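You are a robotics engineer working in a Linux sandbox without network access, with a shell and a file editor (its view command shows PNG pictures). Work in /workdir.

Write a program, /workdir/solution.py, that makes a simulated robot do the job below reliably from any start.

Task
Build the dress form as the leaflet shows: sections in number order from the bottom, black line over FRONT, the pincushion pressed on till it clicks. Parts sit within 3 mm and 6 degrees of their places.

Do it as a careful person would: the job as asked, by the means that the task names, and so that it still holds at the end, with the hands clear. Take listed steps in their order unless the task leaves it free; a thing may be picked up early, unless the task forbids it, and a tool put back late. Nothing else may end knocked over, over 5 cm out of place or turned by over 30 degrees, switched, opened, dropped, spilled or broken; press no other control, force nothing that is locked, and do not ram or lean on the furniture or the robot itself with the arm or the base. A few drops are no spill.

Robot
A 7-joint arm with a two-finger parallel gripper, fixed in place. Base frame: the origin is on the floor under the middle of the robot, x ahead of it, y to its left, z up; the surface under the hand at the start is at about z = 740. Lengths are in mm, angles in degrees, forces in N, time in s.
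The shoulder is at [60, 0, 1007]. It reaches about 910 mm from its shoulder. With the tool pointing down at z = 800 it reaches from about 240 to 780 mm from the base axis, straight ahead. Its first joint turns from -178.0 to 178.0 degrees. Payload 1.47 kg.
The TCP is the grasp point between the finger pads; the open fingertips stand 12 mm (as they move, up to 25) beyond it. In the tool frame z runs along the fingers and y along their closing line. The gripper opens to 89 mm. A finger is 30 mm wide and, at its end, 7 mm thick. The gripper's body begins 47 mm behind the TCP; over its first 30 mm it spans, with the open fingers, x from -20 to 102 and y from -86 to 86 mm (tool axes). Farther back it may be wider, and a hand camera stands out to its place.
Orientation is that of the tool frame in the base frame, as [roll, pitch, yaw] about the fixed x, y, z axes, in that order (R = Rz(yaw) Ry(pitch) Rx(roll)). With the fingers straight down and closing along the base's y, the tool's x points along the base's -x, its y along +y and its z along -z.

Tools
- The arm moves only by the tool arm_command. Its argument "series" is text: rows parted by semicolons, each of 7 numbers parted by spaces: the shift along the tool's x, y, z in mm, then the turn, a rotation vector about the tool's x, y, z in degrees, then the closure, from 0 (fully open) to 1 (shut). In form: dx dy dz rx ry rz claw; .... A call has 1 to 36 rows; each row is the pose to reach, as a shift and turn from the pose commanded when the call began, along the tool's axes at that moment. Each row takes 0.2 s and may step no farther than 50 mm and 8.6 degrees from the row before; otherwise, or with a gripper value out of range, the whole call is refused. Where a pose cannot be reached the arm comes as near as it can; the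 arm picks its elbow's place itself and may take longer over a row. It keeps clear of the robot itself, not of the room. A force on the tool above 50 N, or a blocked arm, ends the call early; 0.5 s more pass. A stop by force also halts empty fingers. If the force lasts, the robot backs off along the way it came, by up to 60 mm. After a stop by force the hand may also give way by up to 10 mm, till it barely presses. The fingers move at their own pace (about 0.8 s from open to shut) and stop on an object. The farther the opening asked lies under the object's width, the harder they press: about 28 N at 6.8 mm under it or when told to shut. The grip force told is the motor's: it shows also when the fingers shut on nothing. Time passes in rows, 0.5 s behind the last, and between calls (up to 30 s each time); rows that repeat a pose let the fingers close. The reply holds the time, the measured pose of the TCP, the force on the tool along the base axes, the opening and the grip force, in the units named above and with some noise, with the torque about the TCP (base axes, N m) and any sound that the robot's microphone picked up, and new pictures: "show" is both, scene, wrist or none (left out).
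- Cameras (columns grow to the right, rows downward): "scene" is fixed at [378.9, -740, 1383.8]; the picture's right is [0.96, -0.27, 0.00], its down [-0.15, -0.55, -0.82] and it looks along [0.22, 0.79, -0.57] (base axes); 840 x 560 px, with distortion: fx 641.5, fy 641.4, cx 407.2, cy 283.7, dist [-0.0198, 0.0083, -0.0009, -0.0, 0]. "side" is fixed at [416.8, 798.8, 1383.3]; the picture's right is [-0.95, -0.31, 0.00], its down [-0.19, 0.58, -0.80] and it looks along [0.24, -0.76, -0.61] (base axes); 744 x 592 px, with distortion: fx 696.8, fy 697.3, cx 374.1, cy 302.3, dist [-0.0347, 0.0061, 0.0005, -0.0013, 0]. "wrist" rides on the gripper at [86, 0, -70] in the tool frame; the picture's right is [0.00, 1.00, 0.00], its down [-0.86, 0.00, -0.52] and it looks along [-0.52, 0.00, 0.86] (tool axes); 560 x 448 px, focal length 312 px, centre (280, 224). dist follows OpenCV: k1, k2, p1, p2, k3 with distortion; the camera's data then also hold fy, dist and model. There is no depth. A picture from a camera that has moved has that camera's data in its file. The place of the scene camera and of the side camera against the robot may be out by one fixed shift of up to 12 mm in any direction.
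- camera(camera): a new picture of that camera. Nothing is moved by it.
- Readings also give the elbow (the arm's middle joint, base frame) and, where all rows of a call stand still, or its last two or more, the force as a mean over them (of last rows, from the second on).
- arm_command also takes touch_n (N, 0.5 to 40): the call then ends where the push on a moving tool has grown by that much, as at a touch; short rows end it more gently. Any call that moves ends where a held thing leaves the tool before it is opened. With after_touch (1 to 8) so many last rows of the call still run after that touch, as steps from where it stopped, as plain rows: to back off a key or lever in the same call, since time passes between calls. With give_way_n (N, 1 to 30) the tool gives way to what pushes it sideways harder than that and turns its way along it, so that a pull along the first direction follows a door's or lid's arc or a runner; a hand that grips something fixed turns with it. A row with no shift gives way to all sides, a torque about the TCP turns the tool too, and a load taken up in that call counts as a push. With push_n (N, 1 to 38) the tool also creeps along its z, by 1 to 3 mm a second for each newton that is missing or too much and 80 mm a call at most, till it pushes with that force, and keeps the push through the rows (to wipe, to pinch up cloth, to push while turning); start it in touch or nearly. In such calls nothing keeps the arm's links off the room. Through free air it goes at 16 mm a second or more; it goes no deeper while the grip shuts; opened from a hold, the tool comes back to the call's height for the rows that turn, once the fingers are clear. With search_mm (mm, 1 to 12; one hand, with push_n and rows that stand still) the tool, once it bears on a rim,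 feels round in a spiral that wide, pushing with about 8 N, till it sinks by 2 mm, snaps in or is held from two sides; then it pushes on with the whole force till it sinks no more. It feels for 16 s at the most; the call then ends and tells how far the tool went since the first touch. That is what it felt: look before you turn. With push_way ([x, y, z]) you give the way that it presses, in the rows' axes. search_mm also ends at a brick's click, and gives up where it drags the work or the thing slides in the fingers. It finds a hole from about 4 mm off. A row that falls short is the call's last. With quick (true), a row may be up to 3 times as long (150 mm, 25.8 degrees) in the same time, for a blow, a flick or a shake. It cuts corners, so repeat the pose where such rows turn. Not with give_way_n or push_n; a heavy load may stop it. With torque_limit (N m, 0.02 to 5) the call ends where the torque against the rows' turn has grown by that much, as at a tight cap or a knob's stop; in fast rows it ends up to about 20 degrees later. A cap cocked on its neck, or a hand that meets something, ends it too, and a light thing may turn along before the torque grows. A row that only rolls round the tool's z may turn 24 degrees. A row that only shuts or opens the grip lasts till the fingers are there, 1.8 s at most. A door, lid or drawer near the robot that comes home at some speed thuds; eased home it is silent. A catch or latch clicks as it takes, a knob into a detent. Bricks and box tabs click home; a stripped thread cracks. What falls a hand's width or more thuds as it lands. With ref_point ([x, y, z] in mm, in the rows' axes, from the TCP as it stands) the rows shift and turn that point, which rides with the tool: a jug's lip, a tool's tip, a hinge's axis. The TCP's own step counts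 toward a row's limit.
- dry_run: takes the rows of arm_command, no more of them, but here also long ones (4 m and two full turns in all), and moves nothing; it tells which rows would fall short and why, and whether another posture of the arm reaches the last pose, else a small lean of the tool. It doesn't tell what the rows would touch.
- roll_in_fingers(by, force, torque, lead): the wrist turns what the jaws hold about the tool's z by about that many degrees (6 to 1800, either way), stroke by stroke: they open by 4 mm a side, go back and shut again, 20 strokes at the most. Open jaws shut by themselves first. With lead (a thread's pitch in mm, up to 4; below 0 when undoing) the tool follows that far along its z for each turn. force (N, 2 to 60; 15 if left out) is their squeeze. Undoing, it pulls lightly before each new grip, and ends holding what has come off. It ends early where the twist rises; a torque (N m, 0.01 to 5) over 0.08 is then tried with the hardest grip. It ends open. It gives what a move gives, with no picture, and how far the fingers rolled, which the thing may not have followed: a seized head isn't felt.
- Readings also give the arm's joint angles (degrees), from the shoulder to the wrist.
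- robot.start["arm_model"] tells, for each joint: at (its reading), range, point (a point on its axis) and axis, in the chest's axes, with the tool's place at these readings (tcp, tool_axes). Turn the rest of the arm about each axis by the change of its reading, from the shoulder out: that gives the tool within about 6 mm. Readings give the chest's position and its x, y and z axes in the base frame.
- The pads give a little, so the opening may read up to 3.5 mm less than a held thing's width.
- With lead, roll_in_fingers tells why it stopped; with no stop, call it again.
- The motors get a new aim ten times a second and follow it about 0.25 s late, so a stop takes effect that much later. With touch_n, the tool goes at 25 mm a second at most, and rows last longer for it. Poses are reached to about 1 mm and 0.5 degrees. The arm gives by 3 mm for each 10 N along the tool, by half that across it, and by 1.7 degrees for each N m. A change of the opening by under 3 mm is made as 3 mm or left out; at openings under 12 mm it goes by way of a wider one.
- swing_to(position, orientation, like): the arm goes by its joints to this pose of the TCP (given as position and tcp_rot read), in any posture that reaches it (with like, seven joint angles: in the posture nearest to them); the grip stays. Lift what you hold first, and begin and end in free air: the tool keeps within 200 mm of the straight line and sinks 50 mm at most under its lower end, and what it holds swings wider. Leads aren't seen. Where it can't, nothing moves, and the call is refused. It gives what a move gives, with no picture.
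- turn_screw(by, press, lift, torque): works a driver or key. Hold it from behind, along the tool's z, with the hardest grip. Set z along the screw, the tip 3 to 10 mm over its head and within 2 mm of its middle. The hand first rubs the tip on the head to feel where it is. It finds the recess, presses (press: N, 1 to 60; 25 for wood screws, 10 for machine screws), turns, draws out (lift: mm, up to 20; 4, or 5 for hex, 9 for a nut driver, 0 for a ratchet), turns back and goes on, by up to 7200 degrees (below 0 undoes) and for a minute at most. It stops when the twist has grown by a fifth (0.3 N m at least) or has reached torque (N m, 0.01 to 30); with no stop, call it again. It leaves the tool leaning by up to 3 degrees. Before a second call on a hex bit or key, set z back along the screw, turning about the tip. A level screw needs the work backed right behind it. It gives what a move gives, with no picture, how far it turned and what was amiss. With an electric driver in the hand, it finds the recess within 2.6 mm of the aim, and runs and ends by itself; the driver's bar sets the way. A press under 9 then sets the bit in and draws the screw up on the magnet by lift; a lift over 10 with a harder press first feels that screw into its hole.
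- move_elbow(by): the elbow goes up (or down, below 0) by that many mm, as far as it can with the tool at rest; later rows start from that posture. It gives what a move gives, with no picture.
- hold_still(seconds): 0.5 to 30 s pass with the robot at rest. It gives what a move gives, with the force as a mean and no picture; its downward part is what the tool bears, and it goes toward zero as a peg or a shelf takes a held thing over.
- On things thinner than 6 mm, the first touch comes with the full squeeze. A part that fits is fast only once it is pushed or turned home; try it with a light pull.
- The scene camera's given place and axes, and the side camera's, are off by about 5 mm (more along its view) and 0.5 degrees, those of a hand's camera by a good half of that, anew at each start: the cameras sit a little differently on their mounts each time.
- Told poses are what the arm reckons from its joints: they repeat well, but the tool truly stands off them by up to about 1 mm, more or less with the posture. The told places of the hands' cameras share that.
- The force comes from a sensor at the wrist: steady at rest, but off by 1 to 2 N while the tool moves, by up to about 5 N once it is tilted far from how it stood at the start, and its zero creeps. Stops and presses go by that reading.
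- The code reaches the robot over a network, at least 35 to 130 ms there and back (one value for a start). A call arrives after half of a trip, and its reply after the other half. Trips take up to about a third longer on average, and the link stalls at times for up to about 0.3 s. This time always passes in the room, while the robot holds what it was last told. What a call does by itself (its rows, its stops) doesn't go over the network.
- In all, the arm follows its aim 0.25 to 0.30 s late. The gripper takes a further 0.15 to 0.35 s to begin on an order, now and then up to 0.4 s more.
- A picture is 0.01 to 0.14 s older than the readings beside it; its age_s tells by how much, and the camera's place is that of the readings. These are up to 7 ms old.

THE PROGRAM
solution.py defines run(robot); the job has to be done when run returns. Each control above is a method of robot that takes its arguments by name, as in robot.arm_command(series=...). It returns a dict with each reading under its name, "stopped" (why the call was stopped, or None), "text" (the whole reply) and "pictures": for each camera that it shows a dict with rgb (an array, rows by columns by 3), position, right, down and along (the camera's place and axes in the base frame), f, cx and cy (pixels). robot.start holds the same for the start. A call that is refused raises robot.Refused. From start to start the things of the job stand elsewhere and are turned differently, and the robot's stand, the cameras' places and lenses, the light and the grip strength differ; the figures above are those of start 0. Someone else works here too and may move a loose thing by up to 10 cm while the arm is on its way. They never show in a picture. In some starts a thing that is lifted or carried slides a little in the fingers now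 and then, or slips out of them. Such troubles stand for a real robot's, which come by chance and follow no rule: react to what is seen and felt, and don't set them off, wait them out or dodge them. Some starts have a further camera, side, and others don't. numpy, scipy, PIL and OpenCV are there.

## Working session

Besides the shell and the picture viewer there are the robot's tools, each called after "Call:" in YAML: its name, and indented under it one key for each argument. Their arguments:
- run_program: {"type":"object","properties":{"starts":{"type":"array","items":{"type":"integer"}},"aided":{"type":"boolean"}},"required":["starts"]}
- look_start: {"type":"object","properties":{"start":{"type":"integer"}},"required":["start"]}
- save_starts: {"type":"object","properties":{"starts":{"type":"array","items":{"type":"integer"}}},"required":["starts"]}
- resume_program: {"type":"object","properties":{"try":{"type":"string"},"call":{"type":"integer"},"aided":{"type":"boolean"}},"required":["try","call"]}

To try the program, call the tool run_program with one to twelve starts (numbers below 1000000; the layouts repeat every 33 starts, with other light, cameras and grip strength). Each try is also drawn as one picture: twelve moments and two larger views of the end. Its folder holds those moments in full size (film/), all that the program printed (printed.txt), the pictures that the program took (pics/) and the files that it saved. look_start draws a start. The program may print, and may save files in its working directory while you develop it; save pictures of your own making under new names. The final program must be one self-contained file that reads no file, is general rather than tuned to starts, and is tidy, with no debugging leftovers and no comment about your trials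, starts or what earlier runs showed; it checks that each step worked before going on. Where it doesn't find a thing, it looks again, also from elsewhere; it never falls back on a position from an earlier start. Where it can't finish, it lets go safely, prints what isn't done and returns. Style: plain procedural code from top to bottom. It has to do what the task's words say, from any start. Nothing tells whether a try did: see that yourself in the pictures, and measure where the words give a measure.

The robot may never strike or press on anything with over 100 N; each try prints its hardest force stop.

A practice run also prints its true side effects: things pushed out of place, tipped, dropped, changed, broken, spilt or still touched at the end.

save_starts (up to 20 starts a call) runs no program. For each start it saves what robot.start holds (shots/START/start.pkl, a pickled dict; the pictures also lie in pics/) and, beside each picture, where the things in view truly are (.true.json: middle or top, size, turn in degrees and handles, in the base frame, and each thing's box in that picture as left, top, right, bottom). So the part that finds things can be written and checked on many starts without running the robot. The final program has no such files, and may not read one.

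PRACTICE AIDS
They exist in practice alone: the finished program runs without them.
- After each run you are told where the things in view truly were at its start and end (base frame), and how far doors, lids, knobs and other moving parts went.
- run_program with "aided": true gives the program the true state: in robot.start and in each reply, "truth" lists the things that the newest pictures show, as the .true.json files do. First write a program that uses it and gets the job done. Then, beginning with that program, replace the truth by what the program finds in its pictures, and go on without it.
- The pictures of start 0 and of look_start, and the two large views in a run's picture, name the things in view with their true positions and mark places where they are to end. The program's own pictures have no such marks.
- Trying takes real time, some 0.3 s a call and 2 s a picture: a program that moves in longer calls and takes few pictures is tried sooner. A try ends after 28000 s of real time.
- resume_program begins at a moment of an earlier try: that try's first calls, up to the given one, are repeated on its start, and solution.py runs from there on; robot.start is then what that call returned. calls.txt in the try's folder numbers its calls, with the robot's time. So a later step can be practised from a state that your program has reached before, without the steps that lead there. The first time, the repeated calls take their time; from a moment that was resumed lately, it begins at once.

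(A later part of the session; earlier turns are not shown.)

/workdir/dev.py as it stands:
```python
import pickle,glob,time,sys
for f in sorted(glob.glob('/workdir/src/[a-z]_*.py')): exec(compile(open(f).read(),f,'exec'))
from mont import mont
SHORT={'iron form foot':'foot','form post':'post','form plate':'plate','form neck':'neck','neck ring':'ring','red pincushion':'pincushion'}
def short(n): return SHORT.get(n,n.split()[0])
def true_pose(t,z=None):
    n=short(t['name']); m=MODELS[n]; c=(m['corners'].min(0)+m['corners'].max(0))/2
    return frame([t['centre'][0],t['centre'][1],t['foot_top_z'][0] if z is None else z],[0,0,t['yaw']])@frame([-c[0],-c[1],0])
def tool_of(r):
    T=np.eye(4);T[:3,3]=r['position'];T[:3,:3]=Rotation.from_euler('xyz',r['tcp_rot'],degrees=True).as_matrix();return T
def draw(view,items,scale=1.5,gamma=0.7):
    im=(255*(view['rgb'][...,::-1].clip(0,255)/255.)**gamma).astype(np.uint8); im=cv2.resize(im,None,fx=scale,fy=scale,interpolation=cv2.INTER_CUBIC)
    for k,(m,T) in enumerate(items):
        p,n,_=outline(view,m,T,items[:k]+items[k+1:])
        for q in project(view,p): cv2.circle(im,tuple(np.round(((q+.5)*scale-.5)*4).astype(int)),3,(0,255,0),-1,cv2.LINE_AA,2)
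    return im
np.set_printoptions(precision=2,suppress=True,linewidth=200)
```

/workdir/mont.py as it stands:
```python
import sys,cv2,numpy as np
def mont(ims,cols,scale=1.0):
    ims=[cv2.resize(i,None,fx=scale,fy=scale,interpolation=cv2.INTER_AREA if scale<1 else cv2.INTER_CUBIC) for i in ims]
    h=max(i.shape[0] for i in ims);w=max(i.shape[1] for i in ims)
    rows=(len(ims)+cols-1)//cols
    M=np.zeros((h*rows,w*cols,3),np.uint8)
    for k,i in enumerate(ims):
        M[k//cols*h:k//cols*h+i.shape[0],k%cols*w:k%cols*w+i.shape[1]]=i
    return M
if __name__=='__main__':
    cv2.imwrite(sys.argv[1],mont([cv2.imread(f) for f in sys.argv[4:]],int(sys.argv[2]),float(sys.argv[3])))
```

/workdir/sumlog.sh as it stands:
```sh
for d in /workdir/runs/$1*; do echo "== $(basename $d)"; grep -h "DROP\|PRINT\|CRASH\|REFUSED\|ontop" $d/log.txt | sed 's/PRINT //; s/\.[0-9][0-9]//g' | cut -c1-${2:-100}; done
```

```bash
cd /workdir; cat src/f_hand.py dbg.py x_drop2.py rv.py resume.py
```

```text
# ---------------------------------------------------------------- picking up and putting down

def grip_axes(name):
    """The directions in which the pads can close on a part, how far off the middle they then touch it, and a cost."""
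    corners, found = MODELS[name]['corners'], []
    for angle in range(0, 180, 15):
        span, along = corners @ heading(angle), corners @ heading(angle + 90)
        skew = (along[span > span.max() - 0.3].mean() - along[span < span.min() + 0.3].mean()) / 2
        is_round = name in ('ring', 'pincushion')
        firm = angle == 90 or is_round or name == 'neck' or (angle == 0 and name == 'post')
        found.append((heading(angle), skew * heading(angle + 90) * (angle % 90 > 0 and not is_round), 0 if firm else 25))
    return found if name in ('post', 'neck') else found + [(UP, 0 * UP, 25)]


def grasps(name, T, leans, clearance=2):
    """Ways to take a part with the fingertips that far over its lowest point: tool pose, width there, and a cost."""
    found, shifts = [], np.array([0, 4, -4, 8, -8, 11, -11])
    corners = carry(T, MODELS[name]['corners'])
    middle = carry(T, UP * {'post': 48, 'ring': 6.5, 'pincushion': 14}.get(name, MODELS[name]['wall'][..., 2].max() / 2))
    for axis, skew, cost in grip_axes(name):
        slope, across = T[2, :3] @ axis, heading(bearing(T[:3, :3] @ axis))
        width = np.ptp(corners @ across)
        if abs(slope) > 0.55 or width > 78.5:
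            continue
        centre = middle + across * ((corners @ across).max() - width / 2 - middle @ across)
        askew = T[:3, :3] @ skew + 0.3 * width * slope * UP
        for y in (across, -across):
            for lean in leans:
                z = frame(turn=lean * y)[:3, :3] @ -UP
                x = np.cross(y, z)
                spare = centre[2] - corners[:, 2].min() - clearance - 15 * abs(x[2]) - shifts * x[2]
                depths = np.minimum(spare / -z[2], 16)
                holds = np.minimum(depths - abs(askew @ z), 15 - np.abs(shifts) - abs(askew @ x))
                holds = np.minimum(holds, 6) - 0.05 * np.abs(shifts)
                k = holds.argmax()
                if holds[k] > 1:
                    tool = np.eye(4)
                    tool[:3] = np.c_[x, y, z, centre - shifts[k] * x + (depths[k] - finger_reach(width)) * z]
                    found.append((tool, width, cost + abs(lean) + 3 * np.linalg.norm(askew) - 3 * holds[k]))
    return found


def above(world, tool, opening):
    """The pose straight over another, with the hand and its load clear of the loose parts."""
    balls = hand_balls(opening, world['load'])
    lowest = (carry(tool, balls[:, :3])[:, 2] - balls[:, 3]).min()
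    return frame(max(45, travel_height(world) + 8 - lowest) * UP) @ tool


def posture_cost(joints):
    """Counts against a stretched or folded elbow, a straight wrist and a hand that is rolled far."""
    stretch = np.interp(joints[:, 3], [25, 35, 70, 152, 175], [100, 35, 0, 0, 60])
    return stretch + 2 * (20 - joints[:, 5]).clip(0, 20) + (np.abs(joints[:, 6]) - 110).clip(0) / 5


def clear_grasps(world, name, candidates, margin=0):
    """Those grasps that the arm can reach and has room for, best first, each with the opening to come down with."""
    found, obstacles, T = [], things(world, name), world['poses'][name]
    if candidates:
        goals = [(tool, above(world, tool, width + 16)) for tool, width, _ in candidates]
        for i, joints in reachable(world, goals):
            tool, width, cost = candidates[i]
            way = np.linspace(*joints, 4)
            if room(world, way, hand_balls(0)[-4:], obstacles, world['table'], T).min() < max(margin, 6):
                continue
            for extra in (16, 9):
                opening = min(88.8, width + extra)
                gap = room(world, way, hand_balls(opening), obstacles, world['table'], T).min()
                if gap > 1.5:
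                    cost += posture_cost(way).max() + 2 * max(0, 5 - gap) + 16 - extra
                    found.append(dict(tool=tool, width=width, opening=opening, cost=cost))
                    break
    return sorted(found, key=lambda grasp: grasp['cost'])


def pick(world, name, grasp, views):
    """Takes a part after a last look from just above it, and lifts it."""
    before, middle = world['poses'][name], MODELS[name]['middle']
    set_fingers(world, grasp['opening'])
    travel(world, above(world, grasp['tool'], grasp['opening']))
    refit(world, views + [look(world)], name)
    shift = carry(world['poses'][name], middle) - carry(before, middle)
    turn = turn_of(world['poses'][name] @ inverse(before))[2] * (MODELS[name]['period'] > 0 or tilt_of(before) > 25)
    if np.linalg.norm(shift) > 8 or abs(turn) > 12:
        raise RuntimeError(f'the {name} lies otherwise than planned for')
    shift[2] = max(shift[2], 0)
    tool = frame(shift) @ turned(grasp['tool'], turn * UP, carry(before, middle))
    if not clear_grasps(world, name, [(tool, grasp['width'], 0)]):
        raise RuntimeError(f'there is no room beside the {name}')
    settle(world, above(world, tool, grasp['opening']), 0.6)
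    if not slide(world, frame(3 * UP) @ tool, 5, touch_n=6):
        forget(world, name)
        raise RuntimeError(f'the fingers met something on their way down to the {name}')
    settle(world, tool, 0.5)
    set_fingers(world, grasp['width'] - 12)
    if not -9 < world['opening'] - grasp['width'] < 6:
        set_fingers(world, grasp['opening'])
        forget(world, name)
        raise RuntimeError(f'the fingers did not close on the {name} as they should')
    offset = inverse(world['tool']) @ world['poses'][name]
    span = carry(offset, MODELS[name]['corners'])[:, 1]
    world['load'] = (name, frame([0, -(span.min() + span.max()) / 2, 0]) @ offset)
    set_fingers(world, world['opening'] - 9)
    rise(world, 45)


def measure_load(world, view):
    """Measures how the held part sits in the fingers; gives how far that differs from what was believed."""
    name, offset = world['load']
    model, tool = MODELS[name], view['tool']
    middle = carry(offset, model['middle'])
    nearest = offset[:3, np.abs(offset[1, :3]).argmax()]
    squared = np.degrees(np.cross(nearest, [0, np.sign(nearest[1]), 0]))
    near = [(0, 0, 0, 0), (4, 0, 0, 0), (-4, 0, 0, 0), (0, 4, 0, 0), (0, 0, 8, 0), (0, 0, -8, 0)]
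    near += [(0, 0, pitch, share) for pitch in (0, 8, -8) for share in (0.5, 1) if np.linalg.norm(squared) > 5]
    far = [(x, z, pitch, 1) for x in (-10, 0, 10) for z in (0, 8) for pitch in (-30, -15, 0, 15, 30)]
    best = (0, None)
    for starts in (near, far):
        for x, z, pitch, share in starts:
            T = tool @ frame([x, 0, z]) @ turned(offset, share * squared + [0, pitch, 0], middle)
            T = fit([view], alone(name), T, [], IN_HAND, (8, 5, 3, 2, 2), tool[:3, :3])
            score = support(view, model, T, [])[0] * (1.0 if x or z or pitch or share else 1.05)
            best = max(best, (score, T), key=lambda pair: pair[0])
        if best[0] > 0.5:
            break
    log('load', name, best[0], *([] if best[1] is None else [carry(inverse(tool) @ best[1], model['middle']) - middle, turn_of(inverse(tool) @ best[1] @ inverse(offset))]))
    if best[0] < 0.25:
        raise RuntimeError(f'the {name} cannot be made out in the fingers')
    world['load'], world['poses'][name] = (name, inverse(tool) @ best[1]), best[1]
    return np.linalg.norm(carry(best[1], model['corners']) - carry(tool @ offset, model['corners']), axis=1).max()


def release(world):
    """Opens the fingers a little and draws the hand back off the part."""
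    world['load'] = ()
    set_fingers(world, world['opening'] + 13)
    slide(world, world['tool'] @ frame(-55 * UP), 8)
    rise(world)


def elbow_room(world, name, places):
    """The gap that a part would have to the others, missing ones counted where they were last seen."""
    poses = {other: T for other, T in {**world['last_seen'], **world['poses']}.items() if other not in (name, 'leaflet')}
    return np.min([np.linalg.norm((places - carry(T, MODELS[other]['middle']))[..., :2], axis=-1) - MODELS[other]['radius']
                   for other, T in poses.items()], 0) - MODELS[name]['radius']


def free_places(world, name):
    """Bare spots of the table well within reach and off the line to the form, the nearest to the part first."""
    shoulder, foot = world['arm']['points'][0], world['poses']['foot'][:3, 3]
    places = np.mgrid[320:700:20, -420:421:20, 0:1].reshape(3, -1).T + world['table'] * UP
    reach, ahead = np.linalg.norm((places - shoulder)[:, :2], axis=1), unit((foot - shoulder) * [1, 1, 0])
    good = (reach > 340) & (reach < 640) & (np.abs(np.cross(ahead, places - foot)[:, 2]) > 175)
    gap = elbow_room(world, name, places)
    good &= gap > 25
    cost = np.linalg.norm(places - world['poses'][name][:3, 3], axis=1) + 6 * (60 - gap).clip(0)
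    cost += 2 * (400 - places[:, 0]).clip(0)
    return places[good][np.argsort(cost[good])]


def leanings(world, balls):
    """Poses in which the held part touches a floor at the origin and the hand does not, the most upright first."""
    name, offset = world['load']
    model, found = MODELS[name], []
    turns = [frame(turn=[roll, 0, 0]) @ frame(turn=[0, lean, 0]) @ frame(turn=[180, 0, 0]) @ offset
             for lean in range(-88, 53, 2) for roll in (0, -6, 6, -12, 12, -20, 20)]
    for T in [np.eye(4)] + sorted(turns, key=tilt_of):
        T = frame(-carry(T, model['middle']) * [1, 1, 0] - carry(T, model['corners'])[:, 2].min() * UP) @ T
        gaps = carry(T @ inverse(offset), balls[:, :3])[:, 2] - balls[:, 3]
        if gaps.min() > 0.5 and gaps[-4:].min() > 8 and (not found or tilt_of(T) > 1.04 * tilt_of(found[-1]) + 2):
            found.append(T)
    return found


def resting_pose(world, spin):
    """A pose on a bare spot for the held part, as nearly upright as the hand can bring it down there."""
    name, offset = world['load']
    places, obstacles = free_places(world, name), things(world, name)
    balls = hand_balls(min(88.8, world['opening'] + 13))
    facing = bearing(world['tool'][:3, 1]) - bearing(world['tool'][:3, 3]) + spin
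    for leaning in leanings(world, balls):
        leaning = frame(turn=(facing - bearing((leaning @ inverse(offset))[:3, 1])) * UP) @ leaning
        for first in range(0, len(places), 40):
            rests = [frame(place, (bearing(place) + turn) * UP) @ leaning for place in places[first:first + 40:2]
                     for turn in (0, 30, -30, 60, -60, 90, -90, 120, -120, 150, -150, 180)]
            tools = [rest @ inverse(offset) for rest in rests]
            for i, way in reachable(world, [(tool, tool @ frame(-55 * UP), frame(75 * UP) @ tool) for tool in tools]):
                future = dict(world, load=(), poses=dict(world['poses'], **{name: rests[i]}))
                clear = room(world, way, balls, obstacles, world['table'] - 12).min() > 12
                if clear and (tilt_of(leaning) > 1 or ready_in_time(future, name)):
                    return rests[i]
    raise RuntimeError(f'there is no place to set the {name} down')


def put_down(world, spin=0):
    """Sets the held part down on a bare spot; one that cannot be brought upright is stood on its rim to tip over."""
    name = world['load'][0]
    measure_load(world, look(world))
    rest = resting_pose(world, spin)
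    log('rest', name, rest[:3, 3], tilt_of(rest), 180 - tilt_of(rest @ inverse(world['load'][1])))
    planned = rest @ inverse(world['load'][1])
    travel(world, above(world, planned, world['opening']))
    view = look(world)
    review(world, view)
    if elbow_room(world, name, rest[:3, 3]) < 10:
        raise RuntimeError(f'the spot for the {name} is no longer free')
    if measure_load(world, view) > 4:
        raise RuntimeError(f'the {name} has shifted in the fingers')
    tool = rest @ inverse(world['load'][1])
    if slide(world, frame(8 * UP) @ tool, 5, touch_n=6):
        slide(world, frame(-5 * UP) @ tool, 1.5, touch_n=3)
    if world['tool'][2, 3] > tool[2, 3] + 5:
        raise RuntimeError(f'something is in the way under the {name}')
    world['poses'][name] = settled(world, name, world['poses'][name])
    release(world)
    if tilt_of(rest) > 1:
        forget(world, name)
    else:
        refit(world, [look(world)], name)


def let_go(world):
    """Lowers the held part, however it sits in the fingers, until it touches; on a bare spot if there is a way."""
    name = world['load'][0]
    goals = np.array([pointing(place + 170 * UP, bearing(place)) for place in free_places(world, name)[:60:3]])
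    try:
        for goal in goals[feasible(world, goals)][:1] if len(goals) else ():
            travel(world, goal)
    except (RuntimeError, world['robot'].Refused) as trouble:
        print('Trouble:', trouble)
    if world['load']:
        slide(world, frame((world['table'] + 28 - world['tool'][2, 3]) * UP) @ world['tool'], 4, touch_n=3)
        release(world)
        forget(world, name)


def drags(world, name):
    """Ways to draw a part toward a bare spot with the shut fingertips on its top: first and last tool pose."""
    corners, spots = carry(world['poses'][name], MODELS[name]['corners']), free_places(world, name)
    top = corners[corners[:, 2] > corners[:, 2].max() - 1].mean(0)
    shifts = [60 * heading(way) for way in range(0, 360, 30)]
    shifts = [shift for shift in shifts
              if elbow_room(world, name, top + np.outer([0.5, 1], shift)).min() > min(5, elbow_room(world, name, top))]
    shifts.sort(key=lambda shift: np.linalg.norm(spots - top - shift, axis=1).min(initial=1e3))
    balls, ways = hand_balls(0), []
    for shift in shifts[:4]:
        for lean, toward in [(0, 0)] + [(lean, toward) for lean in (15, 25, 35, 45) for toward in (0, 30, -30, 180)]:
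            for yaw in range(0, 360, 30):
                tool = pointing([0, 0, 0], yaw, lean, bearing(top) + toward)
                tips = carry(tool, balls[:, :3]) - np.outer(balls[:, 3], UP)
                tool = frame(top - tips[tips[:, 2] < tips[:, 2].min() + 0.5].mean(0)) @ tool
                ways.append((above(world, tool, 0), tool, frame(shift) @ tool))
    found = []
    for i, joints in reachable(world, ways) if ways else ():
        way = np.r_[np.linspace(*joints[:2], 3), np.linspace(*joints[1:], 3)]
        gap = room(world, way, balls, things(world, name), world['table'], world['poses'][name]).min()
        if gap > 4:
            found.append((posture_cost(way).max() + 3 * max(0, 20 - gap) + i / 20, ways[i][1:]))
    return [way for _, way in sorted(found, key=lambda pair: pair[0])]


def drag(world, name, first, last):
    """Draws a part along the table under the fingertips, and leaves it to be found anew."""
    set_fingers(world, 0)
    travel(world, above(world, first, 0))
    touched = not slide(world, frame(-6 * UP) @ first, 3, touch_n=3)
    level = world['tool'][2, 3] - first[2, 3]
    log('drag', name, first[:3, 3], last[:3, 3], first[:3, 2], touched, level, world['reply']['force'])
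    if touched and level < 5:
        slide(world, frame(level * UP) @ last, 3, push_n=6, push_way=(-first[2, :3]).tolist())
        log('dragged', world['tool'][:3, 3], world['reply']['force'])
    forget(world, name)
    rise(world, 30)
    set_fingers(world, 88.8)


import pickle, traceback, time
_LOG = []
def log(*a):
    def f(x):
        if isinstance(x, (float, np.floating)): return '%.2f' % x
        if isinstance(x, (np.ndarray, list, tuple)) and len(x) and not isinstance(x[0], str): return '[' + ' '.join('%.2f' % v for v in x) + ']'
        return str(x)
    _LOG.append('%d %.0f ' % (_W['calls'], _W['w']['reply']['t']) + ' '.join(f(x) for x in a))
_W = dict(calls=0, looks=[])
_print = print
def print(*a):
    log('PRINT', *a, _W['w']['tool'][:3, 3])
    if isinstance(a[-1], Exception) and type(a[-1]) is not RuntimeError: log('CRASH', traceback.format_exc()); _print(traceback.format_exc()[-600:])
    if a != _W.get('last') and str(a) != str(_W.get('last')): _print(*a)
    _W['last'] = a
_take = take_reading
def take_reading(world, reply):
    _W['w'] = world; _W['calls'] += 'pictures' in reply and reply is not world['robot'].start or reply is not world['robot'].start
    extra = [l for l in reply.get('text', '').split('\n') if l.split(':')[0] not in reply and 'as much as was asked' not in l and l.strip()]
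    try: _take(world, reply)
    finally:
        if extra: log('TEXT', extra)
        if reply.get('stopped') and 'as was asked' not in reply['stopped']: log('STOP', reply['stopped'], reply['position'], reply['force'])
_look = look
def look(world):
    v = _look(world); r = world['reply']
    _W['looks'].append(dict(call=_W['calls'], pic={k: x for k, x in r['pictures']['wrist'].items() if k != 'rgb'}, tool=world['tool'], opening=world['opening'], truth=r.get('truth'),
                            world={k: (dict(x) if k == 'poses' else x) for k, x in world.items() if k not in ('robot', 'reply')}))
    for t in r.get('truth') or []:
        c = np.array(t.get('centre', t.get('top')), float); n = t['name']; o = _W.setdefault('true', {}).get(n)
        if o is not None and np.linalg.norm(c - o) > 2.5 and not (world['load'] and world['load'][0] in n): log('TRUEMOVE', n, o, c, t.get('size'))
        _W['true'][n] = c
        if world['load'] and world['load'][0] in n: _W['true'].pop(n)
    return v
_run = run
def run(robot):
    t0 = time.process_time()
    sw = robot.swing_to
    def swing(**k):
        try: r = sw(**k)
        except Exception as e: log('REFUSED', _W['w']['joints'], k['like'], e); raise
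        d = np.array(r['joint angles']) - k['like']
        if np.linalg.norm(forward(_W['w']['arm'], np.array([k['like']]))[1][0, 3] - r['elbow']) > 25 or abs(d[6]) > 30: log('SWING', _W['w']['joints'], k['like'], d, np.array(r['position']) - k['position'])
        return r
    robot.swing_to = swing
    try: _run(robot)
    except Exception: log('CRASH', traceback.format_exc()); _print(traceback.format_exc()[-700:])
    _print('built', _W['w']['built'], 'cpu', round(time.process_time() - t0))
    open('log.txt', 'w').write('\n'.join(_LOG) + '\n'); pickle.dump(_W['looks'], open('looks.pkl', 'wb'))

_rng = np.random.default_rng(int(time.time() * 1000) % 2**31)
_D = dict(done=set(), due=None)
def _drop(world):
    name = world['load'][0]; _D['due'] = None; _D['done'].add(name)
    r = world['robot']; shut = np.clip(1 - world['aim'] / 88.8, 0, 1); wide = np.clip(1 - (world['opening'] + 8) / 88.8, 0, 1)
    near = np.linalg.norm((world['tool'] - world['poses']['foot'])[:2, 3]) < 120
    v = np.r_[_rng.normal(0, 2 if near else 8, 2), -3, _rng.uniform(-2, 2) if near else _rng.uniform(-4, 4), _rng.uniform(-6, 6), 0]
    rows = [(*(v * k), c) for k, c in ((1, shut), (2, wide), (3, wide), (4, wide), (4, wide), (4, wide), (4, wide), (3, wide), (2, shut), (1, shut), (0, shut), (0, shut))]
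    log('DROP', name, world['tool'][:3, 3], 'near' if near else '')
    take_reading(world, r.arm_command(series='; '.join(' '.join('%.3f' % x for x in row) for row in rows)))

_feel = feel_in
def feel_in(world, tool, slack):
    name = world['load'][0]
    if name not in _D['done'] and _rng.random() < (0.3 if name in SECTIONS else 0.7):
        slide(world, frame([*_rng.normal(0, _rng.choice([0.3, 3]), 2), _rng.uniform(0, 12)]) @ world['tool'])
        _D['done'].add(name); shut = np.clip(1 - world['aim'] / 88.8, 0, 1); wide = np.clip(1 - (world['opening'] + 8) / 88.8, 0, 1)
        rows = [(0, 0, z, 0, 0, 0, c) for z, c in ((0, wide),) * 5 + ((-20, wide), (-40, wide), (-50, shut), (-50, shut), (-50, shut), (-50, shut))]
        log('DROP', name, (inverse(tool) @ world['tool'])[:3, 3])
        take_reading(world, world['robot'].arm_command(series='; '.join(' '.join('%.3f' % x for x in row) for row in rows)))
    return _feel(world, tool, slack)
from dev import *
import os,json
_P={}
def snap(run,call):
    """world snapshot and view at the last look <= call"""
    L=pickle.load(open(f'runs/{run}/looks.pkl','rb')); files=sorted((f for f in os.listdir(f'runs/{run}/pics') if f.endswith('wrist.png')),key=lambda f:int(f.split('_')[0]))
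    k=max(i for i,l in enumerate(L) if l['call']<=call); l=L[k]; w=l['world']
    w.setdefault('refused',[]); w['last_seen']=w['last_seen'] if isinstance(w['last_seen'],dict) else {}; w['truth']={short(t['name']):t for t in l['truth'] or []}
    if run not in _P: _P[run]=np.array([json.load(open(f'runs/{run}/pics/{f[:-3]}json'))['position'] for f in files],float)
    d=np.linalg.norm(_P[run]-l['pic']['position'],axis=1)+1e-4*np.abs(np.arange(len(files))-(k+len(files)-len(L)))
    pic=dict(l['pic'],rgb=cv2.imread(f'runs/{run}/pics/{files[d.argmin()]}')[...,::-1])
    return w,make_view(w,pic,l['tool'],l['opening'])
if __name__=='__main__':
    ims=[]
    for c in sys.argv[2:]:
        w,v=snap(sys.argv[1],int(c)); ims.append(draw(v,things(w),1.25))
    cv2.imwrite('v/a.png',mont(ims,2))
"""resume.py RUN CALL 'python statements run first' -> x_resume.py"""
import sys,pickle,base64
run,call,first=sys.argv[1],int(sys.argv[2]),sys.argv[3] if len(sys.argv)>3 else 'pass'
L=[l for l in pickle.load(open(f'runs/{run}/looks.pkl','rb')) if l['call']<=call][-1]
print('snapshot at call',L['call'],'built',L['world']['built'],'load',L['world']['load'][:1])
open('x_resume.py','w').write(f'''
import base64
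_SNAP = pickle.loads(base64.b64decode({base64.b64encode(pickle.dumps(L['world']))!r}))
_begin = begin
def begin(robot):
    world = _begin(robot) if 'arm_model' in robot.start and 'wrist' in robot.start.get('pictures', {{}}) else dict(robot=robot)
    world.update(_SNAP); world.setdefault('clicked', False); world.setdefault('refused', []); world['last_seen'] = world['last_seen'] if isinstance(world['last_seen'], dict) else {{}}
    take_reading(world, robot.start)
    try:
        {first}
    except RuntimeError as e: print('first:', e)
    return world
''')
```

```bash
cd /workdir; cat src/c_find.py src/b_edges.py
```

```text
# ---------------------------------------------------------------- finding the parts

def over_table(points):
    return (points[..., 0] > 195) & (points[..., 0] < 960) & (points[..., 1] > -580) & (points[..., 1] < 520)


def by_the_robot(point):
    """Whether a point is on the robot's stand or at the table's edge before it, where a gap catches what rolls."""
    return (70 if abs(point[1]) < 180 else 150) < point[0] < 215


def colours(world, view):
    """Each pixel's colour against the table's: logarithms of red over green, green over blue, and brightness."""
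    if 'colours' not in view:
        mix = np.array([[1, -1, 0], [0, 1, -1], [1 / 3, 1 / 3, 1 / 3]], np.float32)
        logs = np.log(cv2.GaussianBlur(view['rgb'], (0, 0), 0.8) + 4) @ mix.T
        pixels = np.mgrid[8:logs.shape[1]:16, 8:logs.shape[0]:16].reshape(2, -1).T
        points = on_plane(view, pixels, world['table'])
        bare = over_table(points) & unhidden(view, points, things(world))
        values = sample(logs, pixels[bare] if bare.sum() > 20 else pixels)
        warmth = values[:, 0] + values[:, 1]
        view['colours'] = logs - np.median(values[warmth <= np.percentile(warmth, 70)], 0)
    return view['colours']


def colour_mask(world, view, colour):
    """The pixels of one of the parts' colours, with enclosed spots such as digits and tenons filled in."""
    if colour not in view:
        red, yellow, light = np.moveaxis(colours(world, view), 2, 0)
        warmth, balance = red + yellow, yellow - red
        mask = {'wood': (warmth > 0.24) & (balance > 0.03),
                'brown': (red > 0.11) & (red < 0.9) & (balance < -0.07),
                'red': (red > 0.8) | ((warmth > 0.8) & (light < 0.2)),
                'black': (red > 0.035) & (warmth < 0.36) & (balance > -0.1) & (light < -0.9 + 3.5 * warmth)}[colour]
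        mask = cv2.morphologyEx(mask.astype(np.uint8), cv2.MORPH_CLOSE, np.ones((3, 3), np.uint8))
        borders, family = cv2.findContours(mask, cv2.RETR_CCOMP, cv2.CHAIN_APPROX_SIMPLE)
        for i, border in enumerate(borders):
            parent = family[0, i, 3]
            if parent >= 0 and cv2.contourArea(border) < 0.4 * cv2.contourArea(borders[parent]):
                cv2.fillPoly(mask, [border], 1)
        view[colour] = mask > 0
    return view[colour]


def paint(canvas, view, placed, corner=0, scale=1.0):
    for model, T in placed:
        for cloud in model['clouds']:
            pixels = np.clip((project(view, carry(T, cloud)) - corner) * scale, -3000, 3000)
            cv2.fillConvexPoly(canvas, cv2.convexHull(np.round(pixels * 8).astype(np.int32)), 1, shift=3)
    return canvas


def covered(view, placed, grow=0):
    mask = paint(np.zeros(view['rgb'].shape[:2], np.uint8), view, placed)
    return cv2.dilate(mask, np.ones((2 * grow + 1, 2 * grow + 1), np.uint8)) > 0


def tenon_match(world, view, name, T, unseen=0.85):
    """How well the tenon's colour suits a section's number (0 to 1), or a given value where it does not show."""
    if name not in SECTIONS:
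        return 1.0
    points = carry(T, np.r_[oblong(23, 6.5, 2), oval(17, 14, 10.5, count=16)])
    if unit(view['camera'][:3, 3] - points[0]) @ T[:3, 2] < 0.35 or not unhidden(view, points, things(world, name)).all():
        return unseen
    values = sample(colours(world, view), project(view, points))
    colour = np.median(values[:4], 0) - np.median(values[4:], 0)
    strength = np.clip(TENON_COLOURS @ colour / np.square(TENON_COLOURS).sum(1), 0.6, 1.4)
    distance = np.linalg.norm((colour - strength[:, None] * TENON_COLOURS) * [1, 1, 0.6], axis=1)
    return np.exp(-((distance[SECTIONS.index(name)] - distance.min()) / 0.3) ** 2)


def distance_to(view, model, T):
    return np.linalg.norm(view['camera'][:3, 3] - carry(T, model['middle']))


def lifted(view, name, T, height):
    """The pose that shows at the same place in a picture, but lies higher."""
    sight = view['camera'][:3, 3] - carry(T, MODELS[name]['middle'])
    return frame(sight * height / sight[2]) @ T


def judge(world, view, name, T):
    """How well a picture bears out a part's pose by edges and colours (0 to 1), and the share of it that shows."""
    model, others = MODELS[name], things(world, name)
    edges, share = support(view, model, T, others)
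    if share < 0.3:
        return 0.0, 0.0
    hand = [(view['fingers'], view['tool'])]
    nearer = [other for other in others if distance_to(view, *other) < distance_to(view, model, T)]
    inside = covered(view, [(model, T)]) & ~covered(view, nearer + hand, 1)
    rim = covered(view, [(model, T)], 5) & ~covered(view, [(model, T)], 3) & ~covered(view, others + hand, 1)
    mask = colour_mask(world, view, model['colour'])
    fill, spill = ((mask & inside).sum() + 1) / (inside.sum() + 1), (mask & rim).sum() / (rim.sum() + 1)
    return edges * min(1.0, fill / 0.8) * (1 - 0.5 * spill), share


def verdict(world, views, name, T):
    scores, shares = np.array([judge(world, view, name, T) for view in views]).T
    return (scores * shares ** 2).sum() / max((shares ** 2).sum(), 1e-6)


def resting_turns(name, any_way):
    """Turns that a part may lie in, upright or any way up."""
    period = MODELS[name]['period']
    tilts = [frame()]
    for tilt in range(30, 181, 30) if any_way else ():
        count = max(1, round(period / 40 * np.sin(np.radians(tilt))))
        tilts += [frame(turn=[0, tilt, 0]) @ frame(turn=k * period / count * UP) for k in range(count)]
    return [frame(turn=yaw * UP) @ tilt for i, tilt in enumerate(tilts) for yaw in range(0, 360 if i else period or 1, 15)]


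def guesses(world, view, name, seed, evidence, any_way):
    """The poses near a seed pixel whose silhouettes cover the evidence best."""
    model = MODELS[name]
    distance = np.linalg.norm(on_plane(view, seed, world['table'] + model['middle'][2]) - view['camera'][:3, 3])
    scale = min(1.0, 24 * distance / (model['radius'] * view['focal']))
    half = int(1.5 * scale * model['radius'] * view['focal'] / distance) + 3
    slack = half // 3
    warp = np.c_[scale * np.eye(2), half + slack - scale * seed]
    window = cv2.warpAffine(evidence, warp, (2 * (half + slack),) * 2)
    found = []
    for turn in resting_turns(name, any_way):
        T = turn @ frame(-model['middle'])
        height = world['table'] - carry(T, model['corners'])[:, 2].min()
        shape = paint(np.zeros((2 * half,) * 2, np.uint8), view, [(model, frame(on_plane(view, seed, height)) @ T)],
                      seed - half / scale, scale)
        pattern = 2 * shape.astype(np.float32) - cv2.dilate(shape, np.ones((3, 3), np.uint8))
        _, score, _, at = cv2.minMaxLoc(cv2.matchTemplate(window, pattern, cv2.TM_CCORR))
        place = on_plane(view, seed + (np.array(at) - slack) / scale, height)
        found.append((score / scale ** 2, name, frame(place) @ T))
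    return sorted(found, key=lambda guess: -guess[0])[:30 if any_way else 1 if name in SECTIONS else 3]


def clearance_under(world, name, T):
    return carry(T, MODELS[name]['corners'])[:, 2].min() - world['table']


def settled(world, name, T):
    """A pose with the top end up or toward the robot where both ends are alike, and level where it lies flat."""
    if name in ('post', 'ring') and T[:3, 2] @ (UP - 0.5 * heading(bearing(T[:3, 3]))) < 0:
        T = T @ turned(np.eye(4), [180, 0, 0], MODELS[name]['middle'])
    flat = tilt_of(T) < 220 / MODELS[name]['radius'] and abs(T[2, 3] - world['table']) < 4
    sunk = 0 if by_the_robot(T[:3, 3]) else max(0, -clearance_under(world, name, T))
    return levelled(T, world['table']) if flat else frame(sunk * UP) @ T


def identify(world, view, names, seed, evidence, any_way):
    """Gives a pose to the part that explains a patch best, if any does. Near another part, it may lie on that."""
    found = [guess for name in names for guess in guesses(world, view, name, seed, evidence, any_way)]
    found = [(name, T) for cover, name, T in found if cover > 0.8 * max(guess[0] for guess in found)]
    if not any_way:
        found += [(name, turned(T, 180 * UP, carry(T, MODELS[name]['middle'])))
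                  for name, T in found if MODELS[name]['period'] == 360]
    elif covered(view, things(world, 'leaflet'), 15)[int(seed[1]), int(seed[0])]:
        found += [(name, lifted(view, name, T, height)) for name, T in found for height in (10, 20, 30)]
    elif by_the_robot(on_plane(view, seed, world['table'])):
        found += [(name, lifted(view, name, T, height)) for name, T in found for height in (-8, -16)]
    best = (0.5, None, None)
    for name, T in found:
        if outline(view, MODELS[name], T, things(world))[2] > 0.75:
            T = fit([view], alone(name), T, things(world), LOOSE if any_way else ROUGHLY_ON_TABLE, (4, 3, 2, 2))
            score = judge(world, view, name, T)[0] * tenon_match(world, view, name, T)
            if score > best[0]:
                best = (score, name, T)
    if best[1]:
        world['poses'][best[1]] = settled(world, *best[1:]) if any_way else best[2]


def discover(world, view, any_way=False):
    """Tries the parts whose places are not known on every unexplained patch of their colour."""
    hand = [(view['fingers'], view['tool'])]
    for colour in ('wood', 'red', 'black', 'brown'):
        tried = np.zeros(view['rgb'].shape[:2], np.uint8)
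        for _ in range(16):
            names = [name for name in ORDER if name not in world['poses'] and MODELS[name]['colour'] == colour]
            if not names:
                break
            alike = [(model, T) for model, T in things(world) if not any_way or model.get('colour', colour) == colour]
            mask = colour_mask(world, view, colour) & ~covered(view, alike + hand, 2)
            depth = cv2.distanceTransform(np.pad(mask, 1).astype(np.uint8), cv2.DIST_L2, 3)[1:-1, 1:-1]
            depth = cv2.GaussianBlur(depth, (0, 0), 2) * (1 - tried)
            if depth.max() < (12 if colour == 'black' else 3.5):
                break
            seed = np.array(np.unravel_index(depth.argmax(), depth.shape)[::-1], float)
            cv2.circle(tried, tuple(seed.astype(int)), int(2 * depth.max()), 1, -1)
            spot = on_plane(view, seed, world['table'] + 10)
            if over_table(spot) or (any_way and by_the_robot(spot)):
                evidence = mask.astype(np.float32) - ~(mask | covered(view, things(world) + hand, 2))
                identify(world, view, names, seed, evidence, any_way)


def find_leaflet(world, views):
    """Searches for the pale sheet's border, which has paper just inside it and none just outside."""
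    lean = frame(turn=[0, -60, 0])
    border = [(0, y, 1, 0) for y in np.linspace(-200, 200, 14)]
    border += [(x, side * 210, 0, -side) for x in np.linspace(15, 150, 7) for side in (-1, 1)]
    border = np.array(border)
    probes = np.array([carry(lean, np.c_[border[:, :2] + way * border[:, 2:], np.zeros(len(border))]) for way in (7, -7)])
    places = np.mgrid[680:960:5, -280:281:7, 0:1].reshape(3, -1).T + world['table'] * UP
    best = (0, None)
    for yaw in (-6, -3, 0, 3, 6):
        score = np.zeros(len(places))
        for view in views:
            red, yellow, light = np.moveaxis(colours(world, view), 2, 0)
            paper = np.clip((red + yellow) / 0.15, 0, 1) * (red + yellow < 0.45) + np.clip(light / 0.3, -0.5, 1)
            pixels = project(view, places[:, None, None] + carry(frame(turn=yaw * UP), probes))
            seen = in_picture(view, pixels).all(1)
            pixels = pixels.astype(int) * seen[:, None, :, None]
            values = paper[pixels[..., 1], pixels[..., 0]]
            score += (values[:, 0] - values[:, 1]).sum(1)
        if score.max() > best[0]:
            best = (score.max(), frame(places[score.argmax()], yaw * UP))
    if best[0] > 12:
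        world['poses']['leaflet'] = fit(views, alone('leaflet'), best[1], [], (5, 5, 0.1, 0.1, 0.1, 2))
        world['wall'] = world['poses']['leaflet'][0, 3] + 175


# ---------------------------------------------------------------- fitting outlines to pictures

def make_view(world, picture, tool, opening):
    told = np.eye(4)
    told[:3, :3] = Rotation.from_matrix(np.array([picture[k] for k in ('right', 'down', 'along')]).T).as_matrix()
    told[:3, 3] = picture['position']
    rgb = cv2.GaussianBlur(picture['rgb'].astype(np.float32), (0, 0), 0.7)
    tone = rgb @ np.array([[0.3, 0.55, 0.15], [1.0, -0.2, -0.8], [-0.4, 0.9, -0.5]], np.float32).T
    return dict(told=told, camera=told @ world['mount'], focal=picture['f'], rgb=rgb, tone=tone,
                centre=np.array([picture['cx'], picture['cy']]) - 0.5, tool=tool, fingers=finger_model(opening))


def project(view, points):
    local = (np.asarray(points) - view['camera'][:3, 3]) @ view['camera'][:3, :3]
    return view['centre'] + view['focal'] * local[..., :2] / np.maximum(local[..., 2:], 1.0)


def on_plane(view, pixels, z):
    camera = view['camera']
    rays = (pixels - view['centre']) / view['focal'] @ camera[:3, :2].T + camera[:3, 2]
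    return camera[:3, 3] + rays * (z - camera[2, 3]) / np.minimum(rays[..., 2:], -1e-3)


def in_picture(view, pixels, border=4):
    return np.all((pixels > border) & (pixels < np.array(view['rgb'].shape[1::-1]) - 1 - border), -1)


def sample(image, pixels):
    flat = pixels.reshape(-1, 2).astype(np.float32)
    padded = np.concatenate([flat, np.zeros((512 - len(flat) % 512, 2), np.float32)]).reshape(-1, 512, 2)
    values = cv2.remap(image, padded, None, cv2.INTER_CUBIC, borderMode=cv2.BORDER_REPLICATE)
    return values.reshape((-1,) + image.shape[2:])[:len(flat)].reshape(pixels.shape[:-1] + image.shape[2:])


def behind(points, eye, planes):
    """Whether a convex solid lies between the points and the eye."""
    distance = np.linalg.norm(eye - points, axis=1)
    rate = unit(eye - points) @ planes[:, :3].T
    crossing = -(points @ planes[:, :3].T + planes[:, 3]) / np.where(np.abs(rate) < 1e-9, 1e-9, rate)
    enter = np.where(rate < 0, crossing, 0).max(1).clip(0)
    leave = np.minimum(np.where(rate >= 0, crossing, 1e9).min(1), distance)
    return leave - enter > 0.6


def unhidden(view, points, others):
    """Which points show in the picture, past the fingers and the other things (pairs of model and pose)."""
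    eye = view['camera'][:3, 3]
    seen = in_picture(view, project(view, points))
    for model, T in [(view['fingers'], view['tool'])] + others:
        to_thing = carry(T, model['middle']) - eye
        along = unit(points - eye) @ to_thing
        near = np.flatnonzero(seen & (to_thing @ to_thing - along ** 2 < model['radius'] ** 2))
        if len(near):
            local = carry(inverse(T), np.vstack([points[near], eye]))
            seen[near] = ~np.any([behind(local[:-1], local[-1], planes) for planes in model['hulls']], 0)
    return seen


def outline(view, model, T, others):
    """The edge points that show, their normals in the picture, and the share of the outline that they make up."""
    eye = carry(inverse(T), view['camera'][:3, 3])
    facing = np.einsum('ik,ijk->ij', unit(eye - model['points']), model['normals'])
    kept = np.flatnonzero((facing.prod(1) < 0) | (model['sharp'] & (facing.min(1) > 0.12)))
    for i, planes in enumerate(model['hulls']):
        kept = kept[~behind(model['points'][kept], eye, planes) | (model['owner'][kept] == i)]
    points = carry(T, model['points'][kept])
    along = project(view, points + model['tangents'][kept] @ T[:3, :3].T) - project(view, points)
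    seen = unhidden(view, points, others)
    long = np.linalg.norm(along, axis=1) * np.linalg.norm(eye - model['middle']) > 0.25 * view['focal']
    return points[seen & long], unit(along[seen & long])[:, ::-1] * [1, -1], seen.sum() / max(1, len(seen))


def find_edges(view, pixels, normals, reach):
    """For each pixel, the offset of the likeliest edge along its normal and how distinct that edge is."""
    steps = np.arange(-reach - 1, reach + 1.01, 0.5)
    at = pixels[:, None] + normals[:, None] * steps[:, None]
    across = normals[:, None, ::-1] * [1, -1]
    profile = sum(sample(view['tone'], at + k * across) for k in (-1, 0, 1)) / 3
    slope = np.linalg.norm(profile[:, 2:] - profile[:, :-2], axis=2) * np.sqrt(80 / (profile[:, 1:-1, 0] + 25))
    before, peak, after = slope[:, :-2], slope[:, 1:-1], slope[:, 2:]
    offset = steps[2:-2] + 0.25 * (before - after) / np.minimum(before - 2 * peak + after, -1e-6)
    is_peak = (peak >= before) & (peak >= after) & (peak > 2.5)
    best = np.arange(len(pixels)), (is_peak * peak / (peak + 10) * np.exp(-(offset / reach) ** 2)).argmax(1)
    return offset[best] * is_peak[best], (peak[best] / (peak[best] + 8)) ** 2 * is_peak[best]


def edge_errors(view, model, T, others, reach):
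    """Edge points, pixels of edge shift for each mm that they move, their errors in pixels and their weights."""
    points, normals, _ = outline(view, model, T, others)
    error, weight = find_edges(view, project(view, points), normals, reach)
    axes = view['camera'][:3, :3]
    local = (points - view['camera'][:3, 3]) @ axes
    rate = np.c_[normals, -(normals * local[:, :2]).sum(1) / local[:, 2]] * view['focal'] / local[:, 2:]
    return points, rate @ axes.T, error, weight / (1 + (error / (0.35 * reach)) ** 2)


def motion_rates(points, rate, about, axes):
    return np.c_[rate @ axes, np.radians(np.cross(points - about, rate)) @ axes]


def fit(views, pieces, T, others, leeway, reaches=(6, 4, 3, 2, 2), axes=np.eye(3)):
    """Moves a rigid group (pairs of model and pose within it) onto its edges; leeway is by shift and by turn."""
    stiffness = 1 / np.square(leeway)
    pivot = carry(pieces[-1][1], pieces[-1][0]['middle'])
    moved = np.zeros(6)
    for reach in reaches:
        matrix, pull = np.diag(stiffness), -stiffness * moved
        placed = [(model, T @ offset) for model, offset in pieces]
        about = carry(T, pivot)
        for view in views:
            for i, (model, pose) in enumerate(placed):
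                points, rate, error, weight = edge_errors(view, model, pose, others + placed[i + 1:], reach)
                rates = motion_rates(points, rate, about, axes)
                matrix += rates.T @ (rates * weight[:, None])
                pull += rates.T @ (weight * error)
        step = np.linalg.solve(matrix, pull)
        moved += step
        T = frame(axes @ step[:3]) @ turned(T, axes @ step[3:], about)
    return T


def support(view, model, T, others):
    """How well the picture's edges bear out a pose (0 to 1), and the share of the outline that shows."""
    points, normals, share = outline(view, model, T, others)
    if len(points) < 15:
        return 0.0, 0.0
    error, weight = find_edges(view, project(view, points), normals, 2)
    return np.mean(np.minimum(1, 5 * weight) * np.exp(-(error / 0.9) ** 2)), share


def calibrate(world, views):
    """Fits how the camera sits on the hand and the table's height, together with the parts that lie on it."""
    names = [name for name in ORDER if name in world['poses'] and tilt_of(world['poses'][name]) < 3]
    for reach in (6, 5, 4, 3, 2, 2):
        matrix = np.diag([0.02] * 3 + [1.0] * 3 + [0.05] + [0.01] * 3 * len(names))
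        pull = np.zeros(len(matrix))
        for view in views:
            for i, name in enumerate(names):
                T = world['poses'][name]
                points, rate, error, weight = edge_errors(view, MODELS[name], T, things(world, name), reach)
                own = motion_rates(points, rate, T[:3, 3], np.eye(3))
                camera = motion_rates(points, rate, view['camera'][:3, 3], view['camera'][:3, :3])
                rates = np.c_[-camera, own[:, [2, 0, 1, 5]]]
                columns = list(range(7)) + [7 + 3 * i, 8 + 3 * i, 9 + 3 * i]
                matrix[np.ix_(columns, columns)] += rates.T @ (rates * weight[:, None])
                pull[columns] += rates.T @ (weight * error)
        step = np.linalg.solve(matrix, pull)
        world['mount'] = world['mount'] @ frame(step[:3], step[3:6])
        world['table'] += step[6]
        for name, (x, y, yaw) in zip(names, step[7:].reshape(-1, 3)):
            world['poses'][name] = levelled(frame([x, y, 0]) @ world['poses'][name] @ frame(turn=yaw * UP), world['table'])
        for view in views:
            view['camera'] = view['told'] @ world['mount']


def things(world, *left_out):
    return [(MODELS[name], T) for name, T in world['poses'].items() if name not in left_out]


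def alone(name):
    return [(MODELS[name], np.eye(4))]
```

```bash
cd /workdir; sh sumlog.sh 029 140
```

```text
== 029_start66
230 375 DROP plate [3 -2 -23]
231 378 Trouble: the plate slipped out of the fingers [496 11 905]
236 386 ontop plate [0 0 0] False
311 502 The seat is not where it was. [651 -100 809]
311 502 Trouble: the seat lies otherwise than planned for [651 -100 809]
444 688 DROP haunch [0 0 -10]
445 691 Trouble: the haunch slipped out of the fingers [492 12 943]
450 699 ontop haunch [0 0 0] True
552 846 DROP belly [0 6 -18]
553 850 Trouble: the belly slipped out of the fingers [487 7 970]
558 859 ontop belly [0 0 0] True
827 1254 DROP chest [-0 -0 -17]
828 1257 Trouble: the chest slipped out of the fingers [489 9 1052]
833 1265 ontop chest [0 0 0] False
967 1476 DROP neck [3 -3 -17]
968 1479 Trouble: the neck slipped out of the fingers [491 15 1089]
973 1486 ontop neck [0 0 0] False
1145 1741 The dress form is built, and the pincushion has clicked home. [489 11 1165]
== 029_start67
235 368 DROP plate [-3 6 -22]
236 372 Trouble: the plate slipped out of the fingers [500 -12 903]
241 378 ontop plate [0 0 0] False
525 741 DROP midriff [0 -0 -11]
526 744 Trouble: the midriff slipped out of the fingers [502 -2 998]
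531 751 ontop midriff [0 0 0] True
810 1123 Trouble: the ring slipped out of the fingers [542 -112 942]
817 1132 ontop ring [0 0 0] False
882 1221 DROP ring [-2 1 -29]
883 1224 Trouble: the ring slipped out of the fingers [501 -3 1123]
889 1234 ontop ring [0 0 0] True
915 1282 Trouble: there is no clear way for the arm [432 -68 875]
927 1310 Trouble: there is no clear way for the arm [555 -72 921]
942 1334 Trouble: there is no clear way for the arm [558 -69 921]
955 1361 Trouble: there is no clear way for the arm [536 -97 921]
969 1392 Trouble: there is no clear way for the arm [543 -89 921]
984 1422 Trouble: there is no clear way for the arm [544 -88 920]
997 1447 Trouble: there is no clear way for the arm [541 -92 920]
1007 1464 Trouble: there is no clear way for the arm [551 -81 920]
1008 1466 Not done: ring, pincushion [550 -81 960]
== 029_start68
125 192 DROP post [4 0 -27]
126 195 Trouble: the post slipped out of the fingers [422 63 888]
131 202 ontop post [0 0 0] True
240 374 The seat is not where it was. [611 -79 810]
240 374 Trouble: the seat has been moved [611 -79 810]
353 526 DROP haunch [-0 -0 -20]
354 529 Trouble: the haunch slipped out of the fingers [422 60 954]
359 537 ontop haunch [0 0 0] True
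497 719 DROP waist [3 -3 -12]
498 722 Trouble: the waist slipped out of the fingers [426 60 984]
503 729 ontop waist [0 0 0] True
503 729 The belly is no longer in its place. [463 -17 1022]
503 729 ontop belly [0 0 0] False
503 729 The haunch is no longer in its place. [463 -17 1022]
503 729 ontop haunch [0 0 0] False
503 729 The hip is no longer in its place. [463 -17 1022]
503 729 ontop hip [0 0 0] False
503 729 The seat is no longer in its place. [463 -17 1022]
503 729 ontop seat [0 0 0] False
503 729 The plate is no longer in its place. [463 -17 1022]
503 729 ontop plate [0 0 0] False
503 729 The post is no longer in its place. [463 -17 1022]
503 729 ontop post [0 0 0] False
628 965 Trouble: the post is not to be found [667 -416 962]
754 1177 Trouble: the post is not to be found [667 -417 963]
880 1385 Trouble: the post is not to be found [667 -417 963]
1006 1600 Trouble: the post is not to be found [668 -417 963]
1132 1815 Trouble: the post is not to be found [667 -417 962]
1258 2024 Trouble: the post is not to be found [668 -417 963]
1384 2245 Trouble: the post is not to be found [668 -417 963]
1510 2454 Trouble: the post is not to be found [668 -417 963]
1511 2457 Not done: post, plate, seat, hip, haunch, belly, waist, midriff, rib, bust, chest, shoulder, neck, ring, pincushion [668 -417 1002
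```

```bash
cd /workdir; awk '$1>=495 && $1<=504' runs/029_start68/log.txt | cut -c1-170; python3 rv.py 029_start68 501 503; cat dev.py | head -60
```

```text
497 719 DROP waist [3.57 -3.47 -12.72]
498 722 PRINT Trouble: the waist slipped out of the fingers [426.10 60.90 984.00]
503 729 form belly 0.36 [0.29 -0.07] -0.37 [0.45 -0.24] -0.34
503 729 ontop waist [0.19 0.10 0.00] True
503 729 check belly 0.21
503 729 PRINT The belly is no longer in its place. [463.20 -17.70 1022.70]
503 729 ontop belly [0.23 0.13 0.23] False
503 729 check haunch 0.18
503 729 PRINT The haunch is no longer in its place. [463.20 -17.70 1022.70]
503 729 ontop haunch [0.16 0.12 0.16] False
503 729 check hip 0.18
503 729 PRINT The hip is no longer in its place. [463.20 -17.70 1022.70]
503 729 ontop hip [0.17 0.14 0.17] False
503 729 check seat 0.15
503 729 PRINT The seat is no longer in its place. [463.20 -17.70 1022.70]
503 729 ontop seat [0.23 0.10 0.23] False
503 729 check plate 0.04
503 729 PRINT The plate is no longer in its place. [463.20 -17.70 1022.70]
503 729 ontop plate [0.05 0.00 0.05] False
503 729 check post 0.06
503 729 PRINT The post is no longer in its place. [463.20 -17.70 1022.70]
503 729 ontop post [0.06 0.06 0.06] False
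503 729 check foot 0.51
import pickle,glob,time,sys
for f in sorted(glob.glob('/workdir/src/[a-z]_*.py')): exec(compile(open(f).read(),f,'exec'))
from mont import mont
SHORT={'iron form foot':'foot','form post':'post','form plate':'plate','form neck':'neck','neck ring':'ring','red pincushion':'pincushion'}
def short(n): return SHORT.get(n,n.split()[0])
def true_pose(t,z=None):
    n=short(t['name']); m=MODELS[n]; c=(m['corners'].min(0)+m['corners'].max(0))/2
    return frame([t['centre'][0],t['centre'][1],t['foot_top_z'][0] if z is None else z],[0,0,t['yaw']])@frame([-c[0],-c[1],0])
def tool_of(r):
    T=np.eye(4);T[:3,3]=r['position'];T[:3,:3]=Rotation.from_euler('xyz',r['tcp_rot'],degrees=True).as_matrix();return T
def draw(view,items,scale=1.5,gamma=0.7):
    im=(255*(view['rgb'][...,::-1].clip(0,255)/255.)**gamma).astype(np.uint8); im=cv2.resize(im,None,fx=scale,fy=scale,interpolation=cv2.INTER_CUBIC)
    for k,(m,T) in enumerate(items):
        p,n,_=outline(view,m,T,items[:k]+items[k+1:])
        for q in project(view,p): cv2.circle(im,tuple(np.round(((q+.5)*scale-.5)*4).astype(int)),3,(0,255,0),-1,cv2.LINE_AA,2)
    return im
np.set_printoptions(precision=2,suppress=True,linewidth=200)
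```

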